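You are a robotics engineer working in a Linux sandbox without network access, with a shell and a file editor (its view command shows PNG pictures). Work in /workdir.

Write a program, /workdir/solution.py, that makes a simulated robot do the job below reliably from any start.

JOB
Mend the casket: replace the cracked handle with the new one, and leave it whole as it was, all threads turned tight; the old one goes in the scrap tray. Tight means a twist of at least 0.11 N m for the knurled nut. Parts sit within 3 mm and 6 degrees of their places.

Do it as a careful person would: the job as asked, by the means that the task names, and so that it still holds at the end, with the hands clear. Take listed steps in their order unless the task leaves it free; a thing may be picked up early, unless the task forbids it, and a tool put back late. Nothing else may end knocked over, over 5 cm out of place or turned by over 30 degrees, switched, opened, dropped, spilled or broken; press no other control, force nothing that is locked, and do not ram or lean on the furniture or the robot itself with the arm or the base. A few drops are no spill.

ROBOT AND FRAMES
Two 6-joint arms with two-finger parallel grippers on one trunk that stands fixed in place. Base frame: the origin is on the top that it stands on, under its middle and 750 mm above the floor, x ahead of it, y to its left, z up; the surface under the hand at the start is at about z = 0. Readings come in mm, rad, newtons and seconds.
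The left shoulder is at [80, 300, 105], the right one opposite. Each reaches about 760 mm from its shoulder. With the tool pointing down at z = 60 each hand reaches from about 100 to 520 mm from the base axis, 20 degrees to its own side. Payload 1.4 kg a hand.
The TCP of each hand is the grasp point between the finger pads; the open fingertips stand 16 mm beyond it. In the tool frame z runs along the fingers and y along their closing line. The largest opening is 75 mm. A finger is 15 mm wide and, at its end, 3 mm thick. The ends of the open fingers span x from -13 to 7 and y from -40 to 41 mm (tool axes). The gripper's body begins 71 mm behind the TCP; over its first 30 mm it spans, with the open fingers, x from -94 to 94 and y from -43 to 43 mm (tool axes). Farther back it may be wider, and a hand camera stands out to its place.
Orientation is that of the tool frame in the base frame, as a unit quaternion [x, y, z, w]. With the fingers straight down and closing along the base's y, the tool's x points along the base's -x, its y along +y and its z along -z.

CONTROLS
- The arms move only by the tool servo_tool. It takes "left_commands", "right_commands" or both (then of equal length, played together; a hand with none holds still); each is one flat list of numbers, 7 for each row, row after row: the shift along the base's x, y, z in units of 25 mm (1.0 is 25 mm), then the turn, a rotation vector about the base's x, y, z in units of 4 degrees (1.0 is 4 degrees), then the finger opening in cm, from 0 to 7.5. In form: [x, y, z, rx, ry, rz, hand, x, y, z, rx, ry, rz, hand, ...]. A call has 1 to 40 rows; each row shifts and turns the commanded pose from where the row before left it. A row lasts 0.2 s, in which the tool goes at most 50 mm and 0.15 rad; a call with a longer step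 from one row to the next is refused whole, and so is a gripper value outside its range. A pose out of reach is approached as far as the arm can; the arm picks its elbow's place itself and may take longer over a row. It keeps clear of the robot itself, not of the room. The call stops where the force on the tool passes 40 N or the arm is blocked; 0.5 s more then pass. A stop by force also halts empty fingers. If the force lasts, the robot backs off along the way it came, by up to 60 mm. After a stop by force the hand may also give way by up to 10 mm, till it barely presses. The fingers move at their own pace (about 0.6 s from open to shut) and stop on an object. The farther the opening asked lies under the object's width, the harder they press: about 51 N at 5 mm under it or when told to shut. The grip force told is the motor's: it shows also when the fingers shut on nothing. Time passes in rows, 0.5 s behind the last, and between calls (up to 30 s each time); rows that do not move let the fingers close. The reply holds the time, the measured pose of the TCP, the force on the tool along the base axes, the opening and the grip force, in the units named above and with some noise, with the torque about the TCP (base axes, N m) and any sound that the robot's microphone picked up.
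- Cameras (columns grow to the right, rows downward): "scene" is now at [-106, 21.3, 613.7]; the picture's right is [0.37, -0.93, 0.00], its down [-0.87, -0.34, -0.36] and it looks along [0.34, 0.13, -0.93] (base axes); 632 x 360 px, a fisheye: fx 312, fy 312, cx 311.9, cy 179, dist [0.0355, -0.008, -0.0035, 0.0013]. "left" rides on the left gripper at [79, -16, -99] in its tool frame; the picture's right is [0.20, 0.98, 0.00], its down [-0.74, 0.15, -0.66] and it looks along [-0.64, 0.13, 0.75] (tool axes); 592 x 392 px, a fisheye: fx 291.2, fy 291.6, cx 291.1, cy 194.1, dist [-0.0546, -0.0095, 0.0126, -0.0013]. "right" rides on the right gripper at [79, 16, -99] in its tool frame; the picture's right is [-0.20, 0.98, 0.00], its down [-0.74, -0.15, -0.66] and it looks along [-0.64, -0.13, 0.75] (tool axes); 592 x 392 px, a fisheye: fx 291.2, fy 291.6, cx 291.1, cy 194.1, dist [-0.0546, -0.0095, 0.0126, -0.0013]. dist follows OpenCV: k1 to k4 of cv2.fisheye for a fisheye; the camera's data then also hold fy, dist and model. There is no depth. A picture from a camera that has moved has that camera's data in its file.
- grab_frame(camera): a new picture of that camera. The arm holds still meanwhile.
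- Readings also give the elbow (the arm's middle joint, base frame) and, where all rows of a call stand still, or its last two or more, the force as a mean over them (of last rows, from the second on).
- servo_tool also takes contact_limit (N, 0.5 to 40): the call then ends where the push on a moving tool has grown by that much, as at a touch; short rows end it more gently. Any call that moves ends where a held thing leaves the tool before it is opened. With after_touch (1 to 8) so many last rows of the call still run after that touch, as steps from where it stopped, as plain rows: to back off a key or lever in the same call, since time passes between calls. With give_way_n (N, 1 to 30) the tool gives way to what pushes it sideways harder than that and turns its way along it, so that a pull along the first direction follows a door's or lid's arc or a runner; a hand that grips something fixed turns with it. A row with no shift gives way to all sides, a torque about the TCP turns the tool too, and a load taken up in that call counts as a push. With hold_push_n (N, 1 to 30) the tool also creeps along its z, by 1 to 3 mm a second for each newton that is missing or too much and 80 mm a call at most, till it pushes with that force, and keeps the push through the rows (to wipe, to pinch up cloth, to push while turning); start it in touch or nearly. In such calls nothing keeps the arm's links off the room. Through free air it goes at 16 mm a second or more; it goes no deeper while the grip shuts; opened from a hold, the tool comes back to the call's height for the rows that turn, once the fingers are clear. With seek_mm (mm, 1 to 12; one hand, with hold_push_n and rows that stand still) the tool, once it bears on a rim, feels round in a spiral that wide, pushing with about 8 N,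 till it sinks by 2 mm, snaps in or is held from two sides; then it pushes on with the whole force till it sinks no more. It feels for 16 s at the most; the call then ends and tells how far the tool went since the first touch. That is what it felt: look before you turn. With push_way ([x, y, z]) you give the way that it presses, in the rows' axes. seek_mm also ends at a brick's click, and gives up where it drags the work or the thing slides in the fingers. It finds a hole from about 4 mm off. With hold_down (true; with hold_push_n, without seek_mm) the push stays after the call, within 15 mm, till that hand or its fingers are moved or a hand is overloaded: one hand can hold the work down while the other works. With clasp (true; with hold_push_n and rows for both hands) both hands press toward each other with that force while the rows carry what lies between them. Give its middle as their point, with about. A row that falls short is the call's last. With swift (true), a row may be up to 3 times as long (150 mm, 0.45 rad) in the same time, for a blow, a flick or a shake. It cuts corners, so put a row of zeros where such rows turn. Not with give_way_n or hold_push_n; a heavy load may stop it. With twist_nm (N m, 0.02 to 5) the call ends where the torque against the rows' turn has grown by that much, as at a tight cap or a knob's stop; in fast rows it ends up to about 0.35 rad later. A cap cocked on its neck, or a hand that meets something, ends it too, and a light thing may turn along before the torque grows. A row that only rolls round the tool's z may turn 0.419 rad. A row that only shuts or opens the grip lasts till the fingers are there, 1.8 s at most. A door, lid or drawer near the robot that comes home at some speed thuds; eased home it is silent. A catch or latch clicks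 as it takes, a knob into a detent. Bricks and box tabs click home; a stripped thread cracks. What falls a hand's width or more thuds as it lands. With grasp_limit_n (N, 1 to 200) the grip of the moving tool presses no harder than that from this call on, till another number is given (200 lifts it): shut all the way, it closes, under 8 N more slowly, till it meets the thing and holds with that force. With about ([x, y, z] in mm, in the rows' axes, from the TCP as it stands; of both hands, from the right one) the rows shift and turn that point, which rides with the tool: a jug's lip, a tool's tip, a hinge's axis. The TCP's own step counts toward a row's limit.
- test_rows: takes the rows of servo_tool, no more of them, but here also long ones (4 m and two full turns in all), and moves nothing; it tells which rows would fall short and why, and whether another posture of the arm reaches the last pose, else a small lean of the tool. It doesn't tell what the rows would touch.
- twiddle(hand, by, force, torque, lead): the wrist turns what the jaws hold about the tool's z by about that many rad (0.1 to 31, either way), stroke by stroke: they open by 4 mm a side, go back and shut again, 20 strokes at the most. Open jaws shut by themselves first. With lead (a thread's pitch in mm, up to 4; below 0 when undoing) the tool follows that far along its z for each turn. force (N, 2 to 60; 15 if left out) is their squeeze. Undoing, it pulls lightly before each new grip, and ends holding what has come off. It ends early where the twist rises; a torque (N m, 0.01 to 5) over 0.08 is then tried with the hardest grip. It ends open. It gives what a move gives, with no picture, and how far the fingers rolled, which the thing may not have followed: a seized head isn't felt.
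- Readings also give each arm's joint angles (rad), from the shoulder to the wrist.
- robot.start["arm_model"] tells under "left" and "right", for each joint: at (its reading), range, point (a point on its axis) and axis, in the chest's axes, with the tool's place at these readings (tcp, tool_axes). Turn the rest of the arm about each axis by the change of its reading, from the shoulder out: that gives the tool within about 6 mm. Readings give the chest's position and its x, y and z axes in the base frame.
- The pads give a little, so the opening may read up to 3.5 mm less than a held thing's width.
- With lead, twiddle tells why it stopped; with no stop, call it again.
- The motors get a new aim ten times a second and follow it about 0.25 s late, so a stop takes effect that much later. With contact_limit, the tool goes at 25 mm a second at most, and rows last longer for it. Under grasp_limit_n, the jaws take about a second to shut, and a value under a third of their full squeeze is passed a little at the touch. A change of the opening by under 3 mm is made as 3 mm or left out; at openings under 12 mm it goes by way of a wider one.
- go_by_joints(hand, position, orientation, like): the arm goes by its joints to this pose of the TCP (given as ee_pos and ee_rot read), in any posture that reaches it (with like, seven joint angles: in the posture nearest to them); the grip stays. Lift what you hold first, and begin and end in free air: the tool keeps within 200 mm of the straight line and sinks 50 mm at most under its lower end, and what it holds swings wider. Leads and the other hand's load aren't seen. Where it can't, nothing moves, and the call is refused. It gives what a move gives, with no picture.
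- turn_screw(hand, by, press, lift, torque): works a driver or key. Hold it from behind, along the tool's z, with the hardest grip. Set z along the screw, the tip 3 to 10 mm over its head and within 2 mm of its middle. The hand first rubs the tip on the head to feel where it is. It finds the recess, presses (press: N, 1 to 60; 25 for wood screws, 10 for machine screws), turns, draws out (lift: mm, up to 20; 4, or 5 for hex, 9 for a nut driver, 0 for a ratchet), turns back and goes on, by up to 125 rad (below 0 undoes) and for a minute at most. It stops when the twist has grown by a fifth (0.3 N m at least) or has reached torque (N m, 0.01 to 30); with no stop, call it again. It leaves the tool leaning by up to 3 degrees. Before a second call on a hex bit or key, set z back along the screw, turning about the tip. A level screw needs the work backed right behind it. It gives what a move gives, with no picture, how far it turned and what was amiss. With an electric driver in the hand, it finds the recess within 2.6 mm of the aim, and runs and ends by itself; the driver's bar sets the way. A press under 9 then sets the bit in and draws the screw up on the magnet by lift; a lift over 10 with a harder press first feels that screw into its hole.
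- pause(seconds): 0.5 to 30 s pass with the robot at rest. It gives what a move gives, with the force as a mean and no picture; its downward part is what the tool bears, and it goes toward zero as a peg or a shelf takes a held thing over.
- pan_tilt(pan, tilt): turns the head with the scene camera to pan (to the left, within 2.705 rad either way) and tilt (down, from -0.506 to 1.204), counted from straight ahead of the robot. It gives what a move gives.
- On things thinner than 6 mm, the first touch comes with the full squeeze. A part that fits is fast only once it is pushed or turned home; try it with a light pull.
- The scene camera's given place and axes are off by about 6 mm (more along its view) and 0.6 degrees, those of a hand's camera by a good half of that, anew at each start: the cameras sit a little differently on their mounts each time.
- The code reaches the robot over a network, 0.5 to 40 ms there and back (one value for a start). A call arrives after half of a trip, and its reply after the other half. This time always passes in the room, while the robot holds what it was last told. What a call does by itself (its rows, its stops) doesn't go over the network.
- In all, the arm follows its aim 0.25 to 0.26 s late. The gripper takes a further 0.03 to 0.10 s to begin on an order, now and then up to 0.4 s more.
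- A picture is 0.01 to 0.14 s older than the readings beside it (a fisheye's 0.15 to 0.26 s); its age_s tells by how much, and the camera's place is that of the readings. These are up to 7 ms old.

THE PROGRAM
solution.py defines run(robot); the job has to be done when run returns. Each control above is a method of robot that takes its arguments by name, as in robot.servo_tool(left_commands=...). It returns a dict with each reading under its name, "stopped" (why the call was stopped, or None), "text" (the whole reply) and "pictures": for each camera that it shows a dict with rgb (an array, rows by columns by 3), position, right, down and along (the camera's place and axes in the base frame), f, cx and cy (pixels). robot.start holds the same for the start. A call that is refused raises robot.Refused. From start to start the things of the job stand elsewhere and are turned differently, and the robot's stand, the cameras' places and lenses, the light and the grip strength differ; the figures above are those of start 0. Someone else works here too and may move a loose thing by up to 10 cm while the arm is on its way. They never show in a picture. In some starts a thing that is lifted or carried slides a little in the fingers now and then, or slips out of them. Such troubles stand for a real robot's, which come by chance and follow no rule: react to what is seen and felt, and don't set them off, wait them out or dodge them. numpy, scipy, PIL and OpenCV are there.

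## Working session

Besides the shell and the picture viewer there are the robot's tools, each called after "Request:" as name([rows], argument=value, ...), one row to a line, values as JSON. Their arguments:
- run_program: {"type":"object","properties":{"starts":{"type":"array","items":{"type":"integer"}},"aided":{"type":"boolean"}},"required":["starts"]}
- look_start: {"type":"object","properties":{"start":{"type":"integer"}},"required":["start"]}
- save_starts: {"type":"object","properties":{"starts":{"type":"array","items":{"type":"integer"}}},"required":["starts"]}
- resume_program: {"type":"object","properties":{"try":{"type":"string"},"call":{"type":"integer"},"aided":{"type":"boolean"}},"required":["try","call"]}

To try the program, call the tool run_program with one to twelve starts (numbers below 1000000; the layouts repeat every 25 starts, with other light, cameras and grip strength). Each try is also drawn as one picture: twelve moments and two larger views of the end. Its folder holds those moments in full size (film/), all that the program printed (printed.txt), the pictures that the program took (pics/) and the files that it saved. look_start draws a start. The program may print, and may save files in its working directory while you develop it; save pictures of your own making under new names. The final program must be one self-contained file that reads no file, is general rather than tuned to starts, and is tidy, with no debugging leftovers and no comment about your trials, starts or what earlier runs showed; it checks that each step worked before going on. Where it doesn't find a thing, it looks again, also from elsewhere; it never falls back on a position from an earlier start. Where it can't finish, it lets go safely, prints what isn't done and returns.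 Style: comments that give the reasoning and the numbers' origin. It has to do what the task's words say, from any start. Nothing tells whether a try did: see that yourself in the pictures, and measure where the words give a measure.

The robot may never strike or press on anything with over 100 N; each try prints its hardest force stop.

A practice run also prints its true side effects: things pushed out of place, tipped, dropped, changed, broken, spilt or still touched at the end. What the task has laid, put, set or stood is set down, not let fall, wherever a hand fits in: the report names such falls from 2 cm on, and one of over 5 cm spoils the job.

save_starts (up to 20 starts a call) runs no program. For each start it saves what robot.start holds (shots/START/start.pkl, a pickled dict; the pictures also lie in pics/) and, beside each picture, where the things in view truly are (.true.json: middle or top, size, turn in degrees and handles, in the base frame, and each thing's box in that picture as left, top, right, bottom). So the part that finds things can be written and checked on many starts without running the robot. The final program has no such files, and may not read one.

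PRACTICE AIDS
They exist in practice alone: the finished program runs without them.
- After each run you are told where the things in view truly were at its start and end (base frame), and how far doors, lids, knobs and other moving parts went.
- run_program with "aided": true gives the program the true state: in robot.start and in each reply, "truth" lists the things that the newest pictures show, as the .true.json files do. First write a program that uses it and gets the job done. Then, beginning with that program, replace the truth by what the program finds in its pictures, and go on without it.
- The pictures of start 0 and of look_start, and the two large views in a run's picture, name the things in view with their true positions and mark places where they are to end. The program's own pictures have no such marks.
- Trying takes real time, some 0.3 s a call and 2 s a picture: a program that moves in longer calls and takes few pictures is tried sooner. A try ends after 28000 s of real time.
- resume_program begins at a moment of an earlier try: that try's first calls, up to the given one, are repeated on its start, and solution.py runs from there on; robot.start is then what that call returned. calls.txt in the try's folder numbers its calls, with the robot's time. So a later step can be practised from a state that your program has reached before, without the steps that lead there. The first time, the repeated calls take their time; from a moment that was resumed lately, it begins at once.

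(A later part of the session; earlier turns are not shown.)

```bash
        self.release()
        disc.at = at.copy()
        self.fix()
        if not self.sight(disc, at, 7):
            raise Trouble(f"the {disc.kind} doesn't lie where it was put")

    def lay(self, disc, turn=0.0):
        """Carries the held disc to its place beside the handle."""
        self.carry(disc, disc.shelf, turn)
        self.fix()
        if np.linalg.norm((self.load()[0] - self.lid(disc.shelf))[:2]) > 12:
            raise Trouble(f"the {disc.kind} hasn't got to its place")
        self.arm.move(self.carrying(self.lid(disc.shelf + 3 * UP)), step=8)
        self.leave(disc, np.r_[local(self.tracker.casket, self.load()[0])[:2], LID])

    def shelve(self, disc):
        """Brings a loose disc that has just been found to its place beside the handle; False if it lies there."""
        if np.linalg.norm(disc.at - disc.shelf) < 9:
            return False
        self.take(disc, *self.stance(disc, [disc.at, disc.shelf]))
        self.lay(disc)
        return True

    def check_disc(self, disc):
        """Makes sure from the last picture that the held disc lies in the fingers as it did."""
        self.check_grip(disc.width)
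        point = self.load()[0]
        found = find_discs(self.view, disc, point, 4, 0.18)
        note("in hand", found and self.arm.frame()[1].T @ (found[0] - point), find_discs.score)  #D
        if not found or np.linalg.norm(found[0] - point) > 1.5:   # more than later goes at a stud could make up for
            raise Trouble(f"the {disc.kind} has slid in the fingers")

    def put_on(self, disc):
        """Takes a disc from where it has just been found and lowers it over the tip of its stud."""
        self.take(disc, *self.stance(disc, [disc.at, disc.seat]))
        self.carry(disc, disc.seat)
        self.thread(disc.seat[:1], STUD_TOP, lambda: self.check_disc(disc))

    # ------------------------------------------------------------ the collars

    def remove_collar(self, collar):
        """Takes a collar off its stud and lays it on the lid."""
        self.locate(collar)
        if collar.on_stud() and collar.at[2] < SHANK + 3:   # from this far a picture doesn't tell seat from ledge
            collar.at[2] = collar.seat[2] + 1
        self.shelve(collar)

    def fit_collar(self, collar):
        """Puts a collar back on its stud, right down on the handle."""
        self.locate(collar)
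        if self.shelve(collar):   # found on its stud, it may hang on the ledge; so it starts from the lid again
            self.locate(collar)
        self.put_on(collar)
        # Once the shank is in the chamfer of its hole, it slides home when it is let go.
        self.thread(collar.seat[:1], SHANK, lambda: self.check_disc(collar), 0.9)
        self.leave(collar, collar.seat)
        if collar.at[2] > (collar.seat[2] + SHANK) / 2:
            raise Trouble("a collar hangs on its stud")

    # ------------------------------------------------------------ the nuts

    def sweep(self, nut):
        """The lean and the widest range of yaw for strokes at a nut."""
        point = self.lid(nut.seat + 17 * UP)   # the pinch on a nut at the top of its thread
        lifted = self.lid([[*at[:2], STUD_TOP + 18] for at in (nut.seat, nut.shelf)])
        yaws = self.arm.bearing(point) + np.arange(-1.8, 1.81, 0.15)
        best, middle = (0,), len(yaws) // 2
        for lean in np.arange(0, 0.5, 0.07):
            free = np.array([self.arm.room([*point, yaw, lean, 0]) > 0.08 for yaw in yaws])
            if free[middle] and all(self.arm.room([*p, yaws[middle], lean, 0]) > 0.07 for p in lifted):
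                low = yaws[middle - np.r_[free[middle::-1], False].argmin() + 1]
                high = yaws[middle + np.r_[free[middle:], False].argmin() - 1]
                best = max(best, (high - low - 2 * lean, lean, low, high))
        if best[0] <= 0:
            raise Trouble("a nut is out of reach")
        return best[1:]

    def at_nut(self, nut, yaw, lean):
        """The pose for turning a nut. The fingertips stay 4 mm above the collar, which must not turn along."""
        height = nut.seat[2] + 9.5 + 3 * lean + 0.8 * (nut.at[2] - nut.seat[2])
        return np.r_[self.lid([*nut.seat[:2], height]), yaw, lean, 0]

    def regrip(self, nut, yaw, lean):
        """Lets go of a nut and swings round it to a yaw. The arm trails alike each time, which is learnt."""
        arm, pose = self.arm, self.at_nut(nut, yaw, lean)
        arm.follow([arm.q, *arm.path(arm.pose(), pose + np.r_[self.trail, 0, 0, 0], 30, 0.24)], AJAR - 3)
        self.held = None
        error = pose[:3] - arm.frame()[0]
        self.trail = np.clip(self.trail + 0.4 * error, -3, 3)
        if abs(error[2]) > 2 or np.linalg.norm(error[:2]) > 3.5:   # the soft wrist takes up less than that
            arm.settle(pose, 2, 1.2, 2)

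    def turn(self, nut, start, end, lean, speed=0.24, press=0.0):
        """Grips a nut and turns it from one yaw to another, following the thread; speed is in rad a row."""
        arm = self.arm
        first = np.r_[self.lid(nut.seat)[:2], arm.pose()[2], start, lean, 0]
        height = np.clip(nut.at[2] + PITCH * (end - start) / TURN, nut.seat[2], nut.seat[2] + THREAD * PITCH)
        path = arm.path(first, first + [0, 0, height - nut.at[2] - press, end - start, 0, 0], 30, speed)
        arm.send(arm.lead([arm.q] * (arm.opening > 0) + path), 0, grasp_limit_n=GRIP)
        nut.at[2] = height
        report(self, f"turned {end - start:.2f} {nut.at[2]:.1f} z{first[2]:.1f} {self.trail}", None)  #D
        self.check_grip(nut.width)

    def turn_gently(self, nut, start, end, lean):
        """A stroke at the top of the thread, slow and with a light push. True if the nut has left the stud even so."""
        if self.held is None:
            self.shut(nut.width, GRIP)
            self.fix()
            self.hold(self.lid(nut.at))
        self.turn(nut, start, end, lean, 0.15, 1.5)
        self.fix()
        return self.load()[0][2] > nut.at[2] + 1.5

    def gauge(self, nut):
        """How many turns a nut stands above its seat, by a picture; good to about half a turn."""
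        self.fix()
        if not self.sight(nut, np.r_[nut.seat[:2], nut.at[2]], 7) or not nut.on_stud():
            raise Trouble("a nut has left its stud")
        return (nut.at[2] - nut.seat[2]) / PITCH

    def approach(self, nut, yaw, lean):
        """Brings the open fingers round a nut on its stud; gives how many turns it stands above its seat."""
        self.over(nut.seat, yaw, lean)
        self.reach_down(self.at_nut(nut, yaw, lean))
        return self.gauge(nut)

    def unscrew(self, nut):
        """Turns a nut off its stud and lays it on the lid."""
        self.locate(nut)
        if not nut.on_stud():
            self.shelve(nut)
            return
        lean, low, high = self.sweep(nut)
        self.trail = np.zeros(3)
        done = self.approach(nut, low, lean)
        done = done if done > 1 else 0   # a nut that looks seated is
        nut.at = nut.seat + done * PITCH * UP
        # The thread is to end in the middle of the last stroke, so that a loose nut is never let go.
        left = max((THREAD - done) * TURN - (high - low) / 2, 0)
        for k in range(int(np.ceil(left / (high - low)))):
            angle = min(left, high - low)
            self.regrip(nut, low, lean)
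            self.turn(nut, low, low + angle, lean)
            left -= angle
            if k % 4 == 3:   # the strokes make the casket creep
                self.fix()
        self.regrip(nut, low, lean)
        if not self.turn_gently(nut, low, high, lean):
            self.arm.sink(-4.5)   # a short pull tells whether it is off the thread
            self.fix()
            if self.load()[0][2] < nut.at[2] + 1.5:
                nut.at[2] -= PITCH
                raise Trouble("a nut is still on its thread")
        self.lay(nut, (low - high) / 2)

    def screw_on(self, nut):
        """Puts a nut on its stud, unless it is there, and turns it tight."""
        self.locate(nut)
        if not nut.on_stud() and self.shelve(nut):
            self.locate(nut)
        lean, low, high = self.sweep(nut)
        self.trail = np.zeros(3)
        if nut.on_stud():
            left = self.approach(nut, high, lean)
        else:
            self.put_on(nut)
            self.release()
            nut.at, left = nut.seat + THREAD * PITCH * UP, THREAD
        for k in range(int((THREAD + 2.5) * TURN / (high - low))):   # the thread may take a turn or two to catch
            self.regrip(nut, high, lean)
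            yaw, firm = max(high - max(left - 0.7, 0) * TURN, low), False
            if left > THREAD - 1:
                if self.turn_gently(nut, high, low, lean):
                    self.lay(nut, (high - low) / 2)
                    raise Trouble("a nut doesn't catch its thread")
            elif yaw < high:
                self.turn(nut, high, yaw, lean)
            # Close to the seat the twist is watched step by step. The joints' friction makes up to 0.11 N m of it.
            while yaw > low + 0.1 and not firm:
                self.turn(nut, yaw, max(yaw - 0.4, low), lean, 0.15)
                yaw, firm = max(yaw - 0.4, low), self.arm.moment[2] > 0.17
            left -= (high - yaw) / TURN
            if k % 4 == 3:
                self.fix()
            if firm and self.tighten(nut, (low + high) / 2, lean):
                self.release()
                return
        raise Trouble("a nut doesn't get tight")

    def tighten(self, nut, yaw, lean):
        """Takes a fresh grip and turns until the fingers slip; True if the nut bore the twist, down on its seat."""
        self.regrip(nut, yaw + 0.4, lean)
        twists = []
        for start in yaw + 0.4 - 0.16 * np.arange(5):   # the twist swells and ebbs as the knurls pass the pads
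            self.turn(nut, start, start - 0.16, lean, 0.07)
            twists.append(self.arm.moment[2])
        # 0.11 N m are tight; friction may make as much again, and the reading scatters by 0.02.
        return max(twists) > 0.26 and self.gauge(nut) < 1.2

    # ------------------------------------------------------------ planning for the handles

    def grasp_yaws(self, arm, frame, levels, lean, tilt, offset, near=0.0, within=TURN):
        """The yaws along a handle at which an arm can hold it at these levels, the roomier first."""
        ways, on_lid = [], levels[0] > LID / 2
        for flip in (0, np.pi):
            yaw = arm.bearing(frame) + wrap(frame[2] + flip - arm.bearing(frame))
            poses = [handle_grip(frame, yaw, level, lean, tilt, offset) for level in levels]
            room = min(map(arm.room, poses)) if abs(yaw - near) <= within else 0
            # Over the studs the wrist needs room to be shaken; on the bench the casket may be in the way.
            if (room > 0.1) if on_lid else (room > 0.07 and not self.fouls(arm, poses[0], 36)):
                with contextlib.suppress(Trouble):
                    if arm.clear(self.aloft(poses[0], CRUISE, arm), poses[0]):
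                        ways.append((-min(room, 0.25), abs(yaw - arm.bearing(frame)), yaw))
        return [way[2] for way in sorted(ways)]

    def plan_carry(self, source, low, targets, high, offsets, leans=(0, 0.1, 0.2, 0.3, 0.4), tilts=(0, 0.12, 0.24),
                   turn=TURN):
        """How to move a handle from a frame and its levels there to the first of the targets that will do.

        Gives a plan whose yaws are at most turn apart, or None. Upright fingers, the left hand and the first
        offsets are preferred.
        """
        options = {(abs(lean) + 2 * tilt + 0.6 * side + 0.12 * k, side, lean, sign * tilt, offset)
                   for side, lean, tilt, sign, (k, offset)
                   in itertools.product((0, 1), leans, tilts, (1, -1), enumerate(offsets))}
        for _, side, *hold in sorted(options):
            arm = self.arms[side]
            for first, target in itertools.product(self.grasp_yaws(arm, source, low, *hold), targets):
                for second in self.grasp_yaws(arm, target, high, *hold, first, turn):
                    note("plan", side, np.array([first, second, *hold]), target)  #D
                    return Plan(arm, first, second, *hold, target)
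        return None

    def plan_relay(self, found):
        """A plan that draws the new handle to a place clear of the casket and the tray, or None.

        The left arm has the most room 280 mm from its foot. Any grip will do here, as the handle is hardly lifted.
        """
        self.park(self.arm)   # so that it isn't in the other arm's way
        foot, relays = self.arms[0].points[0, :2], []
        for distance, way in itertools.product((60, 90, 120), np.arange(0, TURN, 0.3)):
            relay = np.r_[place((*found[:2], way), [distance, 0, 0])[:2], found[2]]
            edge = place(relay, rectangle(*HANDLE, 0, 12)[0])
            if min(box_distance(local(self.tracker.casket, edge), *CASKET).min(),
                   box_distance(local(self.things["tray"], edge), *TRAY[:2]).min()) > 18:
                relays.append((abs(np.linalg.norm(relay[:2] - foot) - 280) + 0.3 * distance, *relay))
        targets = np.array(sorted(relays)).reshape(-1, 4)[:8, 1:]
        return self.plan_carry(found, (0, 8), targets, (0, 8), (0, -28, 28, -46, 46), np.arange(-0.3, 0.5, 0.15),
                               (0, 0.15, 0.3, 0.45), 0.1)

    def plan_renewal(self, found):
        """A plan for the new handle, and whether it leads to the studs rather than to a better place on the bench."""
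        direct = relay = None
        if found[3] > LID / 2:   # it lies askew on the lid: set down on the bench, it is level again
            relay = self.plan_carry(found, (LID, STUD_TOP + 14), [self.things.get("free place", found)], (0, 20),
                                    (0, -28, 28))
        else:
            # Pinched 28 mm towards the camera, the nearer hole lies right under it.
            direct = self.plan_carry(found, (0, 20), [self.tracker.casket], (LID, STUD_TOP + 8), (-28,))
            if direct is None or (direct.tilt and not self.drawn):   # between tilted pads the oval bow rolls
                relay = self.plan_relay(found)
        if relay is None and direct is None:
            raise Trouble("the new handle is out of reach")
        return relay or direct, relay is None

    # ------------------------------------------------------------ the cracked handle

    def scrap(self):
        """Lays the cracked handle in the tray. It is looked for only if an earlier go has failed to."""
        if "tray" not in self.things:
            self.survey("tray")
        if "cracked handle" in self.things:
            found = self.find("cracked handle", self.behind)
            ends = local(self.things["tray"], place(found, [[-STUD_X, 0, 0], [STUD_X, 0, 0]]))
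            if box_distance(ends, *TRAY[:2]).max() < 0:
                return
            yaw = self.take_old(found[3] - 5, False)   # its level is only roughly known, but the pads are long
        else:
            self.things["cracked handle"] = self.tracker.casket.copy()
            yaw = self.take_old(LID - 1, True)
        tray = self.things["cracked handle"] = self.reach_tray(yaw)
        self.reach_down(self.carrying(np.r_[tray[:2], 8], align(tray[2] - heading(self.load()[1]))))
        self.touch_down()
        note("scrapped at", self.load()[0])  #D
        if self.load()[0][2] > 15:   # halfway between the tray's floor and its rim
            raise Trouble("the cracked handle hasn't gone into the tray")
        self.release()
        self.rise(CRUISE)

    def take_old(self, level, on_studs):
        """Grips the cracked handle and lifts it; gives the yaw that the hand is to have at the tray."""
        lifted = level + 38   # the studs stand 22 mm high, and the handle may pitch a little
        plan = self.plan_carry(self.things["cracked handle"], (level, lifted), [self.things["tray"]], (4, 40),
                               (0, 14, 28))
        if plan is None:
            raise Trouble("the cracked handle or the tray is out of reach")
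        self.use(plan.arm)
        found, hold = self.things["cracked handle"], (plan.lean, plan.tilt, plan.offset)
        self.travel(handle_grip(found, plan.first, level + 24, *hold), 44)
        if on_studs:
            self.fix()
            found = self.tracker.casket
        yaw = plan.first + align(found[2] - plan.first)
        self.reach_down(handle_grip(found, yaw, level, *hold))
        self.shut(BOW_WIDTH)
        self.hold(np.r_[found[:2], level], spin(UP, yaw))
        self.lift(lifted)
        self.check_grip(BOW_WIDTH)
        self.rest = self.carrying(np.r_[self.things["tray"][:2], TRAY[2]], plan.second - yaw)
        return plan.second

    def reach_tray(self, yaw):
        """Brings the held handle above the tray, in line with it; gives the tray's frame as seen from there."""
        def beside(frame):
            """The handle hides the middle of the picture, so the tray is first looked at from one side."""
            frame = np.r_[frame[:2], yaw + align(frame[2] - yaw)]
            side = np.sign(local(frame, self.lid([0, 0, 0]))[1])
            return [np.r_[place(frame, [x, y * side, CRUISE + 5]), frame[2], self.rest[4:]]
                    for x, y in ((0, 75), (-40, 90), (0, -75))]

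        for _ in range(3):
            tray = self.find("tray", beside)[:3]
            self.check_grip(BOW_WIDTH)
            turn = align(tray[2] - heading(self.load()[1]))
            self.travel(self.carrying(np.r_[tray[:2], TRAY[2] + 18], turn), height=CRUISE)
            frame, sides, _ = fit_tray(self.arm.look(), tray)
            self.check_grip(BOW_WIDTH)
            note("tray close", frame, sides)  #D
            if sides > FITS and np.linalg.norm(frame[:2] - tray[:2]) < 12:
                self.things["tray"] = frame
                return frame
        raise Trouble("the tray keeps moving")

    # ------------------------------------------------------------ the new handle

    def reach_new(self):
        """Brings a hand just above the new handle; gives its frame and level, and what plan_renewal does."""
        found = self.find("new handle", self.behind)
        for _ in range(4):
            plan, direct = self.plan_renewal(found)
            if plan.arm is not self.arm:
                self.use(plan.arm)
                found = self.find("new handle", self.behind)
                continue
            # A last look from 58 mm above its ends, for it may have been moved meanwhile.
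            level = found[3] + 58 - bow(plan.offset)[0]
            self.travel(handle_grip(found, plan.first, level, plan.lean, plan.tilt, plan.offset), 60, CRUISE)
            before, found = found, self.glance("new handle")
            if found is None:
                found = self.find("new handle", self.behind)
            elif np.linalg.norm(found[:2] - before[:2]) < 15 and abs(align(found[2] - plan.first)) < 0.15:
                return found, plan, direct
        raise Trouble("the new handle keeps moving")

    def take_new(self):
        """Grips the new handle, where need be after moving it; gives the turn that lines it up with the studs."""
        for _ in range(4):
            found, plan, direct = self.reach_new()
            yaw = plan.first + align(found[2] - plan.first)
            level = min(found[3], LID - 1)   # on the lid it is only roughly known, but the pads are long
            self.arm.grip(40)
            self.reach_down(handle_grip(found, yaw, level, plan.lean, plan.tilt, plan.offset))
            self.hold(np.r_[found[:2], level], spin(UP, yaw))
            self.shut(BOW_WIDTH)
            if direct:
                self.things["free place"], self.rest = found[:3], self.carrying(self.load()[0])
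                self.view = self.arm.look()
                self.check_handle(True)
                return plan.second - yaw
            self.things["new handle"] = plan.target
            if level > LID / 2:
                self.rest = self.carrying(np.r_[plan.target[:2], 12], plan.second - plan.first)
                self.carry_off()
            else:
                ends = self.load()[0] + 6 * UP, np.r_[plan.target[:2], level + 5]
                self.arm.move(*map(self.carrying, ends), step=8)
                self.drawn = True
            self.touch_down()
            self.release()
        raise Trouble("the new handle stays out of reach")

    def check_handle(self, afresh=False):
        """Renews from the last picture how the new handle lies in the fingers, where it swings rather easily."""
        self.check_grip(BOW_WIDTH)
        pinch, (origin, axes) = self.arm.frame()[0], self.load()
        pivot, fits = axes.T @ (pinch - origin), []
        spread = [2, 1, 2, 0.04, 0.05, 0.02]   # between the pads it slides least across, and turns least about z
        for swing in (0, 0.08, -0.08, 0.16, -0.16):
            swung = axes @ spin((0, 1, 0), swing)
            fits.append(fit_handle(self.view, pinch - swung @ pivot, swung, spread, (6, 3), pivot))
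            if fits[-1][2] > 0.8:
                break
        origin, axes, share = max(fits, key=lambda fit: fit[2])
        if share < FITS:
            raise Trouble("the new handle has slid in the fingers")
        slide = axes.T @ (origin - pinch) + pivot
        if not afresh and (np.abs(slide) < [1.2, 1, 3]).all():   # no more than one picture's scatter: it only swung
            origin, axes, _ = fit_handle(self.view, pinch - axes @ pivot, axes, [0.02] * 3 + spread[3:], (3,), pivot)
        self.hold(origin, axes)
        note("in hand", self.held[0], rotvec(self.held[1] @ np.diag([-1, 1, -1])) * 57.3, round(share, 2), slide)  #D

    def renew(self):
        """Lowers the new handle over both studs."""
        self.use(self.nearer(self.tracker.casket))
        turn = self.take_new()
        arm, pose = self.arm, self.arm.pose()
        lifted = self.aloft(pose, CRUISE - 3)
        lifted[2] += 120 * np.linalg.norm(lifted[4:] - pose[4:])   # leaning farther dips the end 120 mm away
        arm.move(self.leaning(pose + [0, 0, 25, 0, 0, 0]), step=10)
        self.check_grip(BOW_WIDTH)
        arm.move(self.leaning(lifted), self.carrying(self.lid((STUD_TOP + 11) * UP), turn))
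        self.fix()
        self.check_handle(True)
        studs = np.array([-STUD_X, STUD_X])
        for ledge in (STUD_TOP, SHANK):
            self.thread(studs, ledge, self.check_handle)
        arm.move(self.carrying(self.lid((LID + 1) * UP)), step=3)
        self.touch_down()
        self.release()
        self.things["new handle"] = self.tracker.casket.copy()
        self.rise()
        self.fix()
        origin, axes, share = fit_handle(self.view, self.lid(LID * UP), spin(UP, self.tracker.casket[2]),
                                         [2, 2, 4, 0.02, 0.05, 0.02], (6, 3))
        error = origin + np.outer(studs, axes[:, 0]) - self.lid(np.c_[studs, [0, 0], [LID, LID]])
        note("seated", share, error.ravel())  #D
        # The studs now hide much of the holes. 4 mm is halfway up to their ledges.
        if share < FITS - 0.1 or np.abs(error).max() > 4:
            raise Trouble("the new handle doesn't lie flat on the lid, over its studs")

    # ------------------------------------------------------------ the whole

    def let_go(self):
        """Sets down whatever is in the fingers, at its resting place if that can be reached, and lifts them clear."""
        try:
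            if self.arm.opening == 0 and self.arm.width > 8:
                if self.rest is not None and not self.lost:
                    with contextlib.suppress(Trouble):
                        self.carry_off()
                self.touch_down()
        finally:
            self.release()
            self.rise(CRUISE)

    def attempt(self, step, *parts):
        """Does a step, beginning again from a fresh look whenever it goes wrong; False if it keeps doing so."""
        for _ in range(TRIES):
            try:
                self.arm.anchor()
                if self.lost:
                    self.find_casket()
                step(*parts)
                return True
            except Exception as trouble:   # whatever it is, the hand must not be left holding a part
                print(f"Trouble: {trouble}")
                if not isinstance(trouble, Trouble): traceback.print_exc(file=sys.stdout)  #D
            try:
                self.let_go()
            except Exception as trouble:
                print(f"Trouble in letting go: {trouble}")
        return False

    def steps(self):
        """The steps in their order: what each is called, its method and the part that it is for."""
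        return [*[("unscrewing a nut", self.unscrew, nut) for nut in self.nuts],
                *[("taking off a collar", self.remove_collar, collar) for collar in self.collars[::-1]],
                ("scrapping the cracked handle", self.scrap),
                ("fitting the new handle", self.renew),
                *[("putting back a collar", self.fit_collar, collar) for collar in self.collars],
                *[("tightening a nut", self.screw_on, nut) for nut in self.nuts[::-1]]]
E
cat > src/y_run.txt <<'E'


def run(robot):
    """Does the job, or as much of it as can be done, and leaves the hands empty and clear."""
    job = Job(robot)
    steps = job.steps()
    while steps and job.attempt(*steps[0][1:]):
        steps.pop(0)
    try:
        job.clear_hands()
    except (Trouble, robot.Refused) as trouble:
        print(f"Trouble in clearing the hands: {trouble}")
    print("Not done: " + ", ".join(step[0] for step in steps) if steps else "The casket is mended.")
E
cat > final.sh <<'E'
#!/bin/bash
cd /workdir; cat src/[a-d]_*.py src/y_run.txt | grep -v '#D$' | python3 -c "
import sys,re
s=sys.stdin.read(); s=re.sub(r'\n+(# -{64} )',r'\n\n\n\1',s); sys.stdout.write(s)" > solution.py
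python3 -m py_compile solution.py && rm -rf __pycache__; wc -l solution.py; awk 'length>120{print FNR": "length}' solution.py; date
E
chmod +x final.sh
python3 - <<'E'
p='/workdir/src/z_dev.py'; s=open(p).read()
s=s.replace("enumerate(job.steps()):","enumerate([('find', lambda: None)] + job.steps() + [('park', job.clear_hands)]):")
open(p,'w').write(s)
p='/workdir/old/h_fault.py'; s=open(p).read()
s=s.replace("g = job.plan_renewal\n            job.plan_renewal = lambda f: ((job.arms[1], *[job.grasp_yaws(job.arms[1], f, (0, 8), 0, 0, 0)[0]] * 2, 0, 0, 0, target), False)\n            job.take_new(); job.plan_renewal = g; job.rise(); print('FAULT moved')",
"g = job.plan_renewal; n = []\n            def once_plan(f):\n                if job.drawn: raise StopIteration\n                return Plan(job.arms[1], *[job.grasp_yaws(job.arms[1], f, (0, 8), 0, 0, 0)[0]] * 2, 0, 0, 0, target), False\n            job.plan_renewal = once_plan\n            with contextlib.suppress(StopIteration): job.take_new()\n            job.plan_renewal = g; job.drawn = False; job.rise(); print('FAULT moved')")
open(p,'w').write(s)
E
./final.sh; python3 -m pyflakes solution.py 2>&1 | head; ./build.sh
```

```text
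1795 solution.py
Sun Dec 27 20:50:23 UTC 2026
python3.13: No module named pyflakes
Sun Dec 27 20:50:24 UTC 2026
```

```bash
cd /workdir; ls; cat final.sh build.sh; wc -l src/*; tail -30 solution.py
```

```text
an1.py
an10.py
an11.py
an12.py
an13.py
an14.py
an15.py
an16.py
an17.py
an18.py
an19.py
an2.py
an20.py
an21.py
an22.py
an23.py
an24.py
an25.py
an26.py
an27.py
an28.py
an29.py
an3.py
an30.py
an31.py
an32.py
an33.py
an34.py
an35.py
an36.py
an37.py
an38.py
an39.py
an4.py
an40.py
an41.py
an42.py
an43.py
an44.py
an45.py
an46.py
an47.py
an48.py
an49.py
an5.py
an50.py
an51.py
an52.py
an6.py
an7.py
an8.py
an9.py
build.sh
cal0.pkl
dev.py
discs2.pkl
final.sh
fing.pkl
fing2.pkl
kin.py
mont.py
old
pic.py
pics
runs
shots
show.py
solution.py
src
start0
vis0.py
#!/bin/bash
cd /workdir; cat src/[a-d]_*.py src/y_run.txt | grep -v '#D$' | python3 -c "
import sys,re
s=sys.stdin.read(); s=re.sub(r'\n+(# -{64} )',r'\n\n\n\1',s); sys.stdout.write(s)" > solution.py
python3 -m py_compile solution.py && rm -rf __pycache__; wc -l solution.py; awk 'length>120{print FNR": "length}' solution.py; date
#!/bin/bash
# usage: build.sh [last step] [resume state file]
cd /workdir; cat src/[a-h]_*.py src/z_dev.py > solution.py
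echo "LAST = ${1:-99}" >> solution.py
if [ -n "$2" ]; then echo "RESUME = '/workdir/$2'" >> solution.py; else echo "RESUME = None" >> solution.py; fi
python3 -m py_compile solution.py && rm -rf __pycache__; date
  302 src/a_base.py
  295 src/b_arm.py
  282 src/c_vis.py
  924 src/d_job.py
   13 src/y_run.txt
   52 src/z_dev.py
 1868 total
def dump(job, k):
    st = dict(k=k, calls=len(job.robot.log) - 1 + job.base, start=job.start0, things=job.things, discs=[d.at for d in job.nuts + job.collars], shift=job.shift,
              arms=[(a.eye, a.offsets, a.aim, a.opening, a.tracker.last, a.drift, a.band, a.tracker.state, a.tracker.cov) for a in job.arms], side=job.arms.index(job.arm))
    pickle.dump(st, open(f'state{k}.pkl', 'wb')); print('== step', k, 'done at call', st['calls'])
def run(robot):
    robot = Logged(robot); first = 0; t0 = time.time(); out = sys.stdout; sys.stdout = open('dev.txt', 'w', buffering=1)
    try:
        if RESUME:
            st = pickle.load(open(RESUME, 'rb')); now = robot.start; robot.start = st['start']
            job = Job(robot); job.things = st['things']; job.shift = st['shift']; job.lost = False
            for d, at in zip(job.nuts + job.collars, st['discs']): d.at = at
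            now = robot.pause(seconds=0.5)
            for a, v in zip(job.arms, st['arms']):
                a.eye, a.offsets, a.aim, a.opening, a.tracker.last, a.drift, a.band, a.tracker.state, a.tracker.cov = v; a.read(now)
            job.arm = job.arms[st['side']]; first = st['k'] + 1; job.base = st['calls']
        else:
            job = Job(robot); job.base = 0
        job.start0 = robot.start
        if 'inject' in globals(): inject(job)
        for k, (name, f, *args) in enumerate([('find', lambda: None)] + job.steps() + [('park', job.clear_hands)]):
            if first <= k <= LAST:
                if not job.attempt(f, *args): print('FAILED', k, name); break
                dump(job, k)
        if 'extra' in globals(): extra(job)
    except Exception: traceback.print_exc(file=sys.stdout)
    pickle.dump(robot.log, open('log.pkl', 'wb'))
    print('real', round(time.time() - t0), 'cpu', round(time.process_time()), 'calls', len(robot.log)); sys.stdout.close(); sys.stdout = out
    lines = open('dev.txt').readlines(); print(''.join([l[:110].rstrip() + '\n' for l in lines if l.startswith(('Trouble', 'FAULT', 'FAILED', 'Traceback'))][:12] + lines[-2:])[-900:])
LAST = 99
RESUME = None
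```

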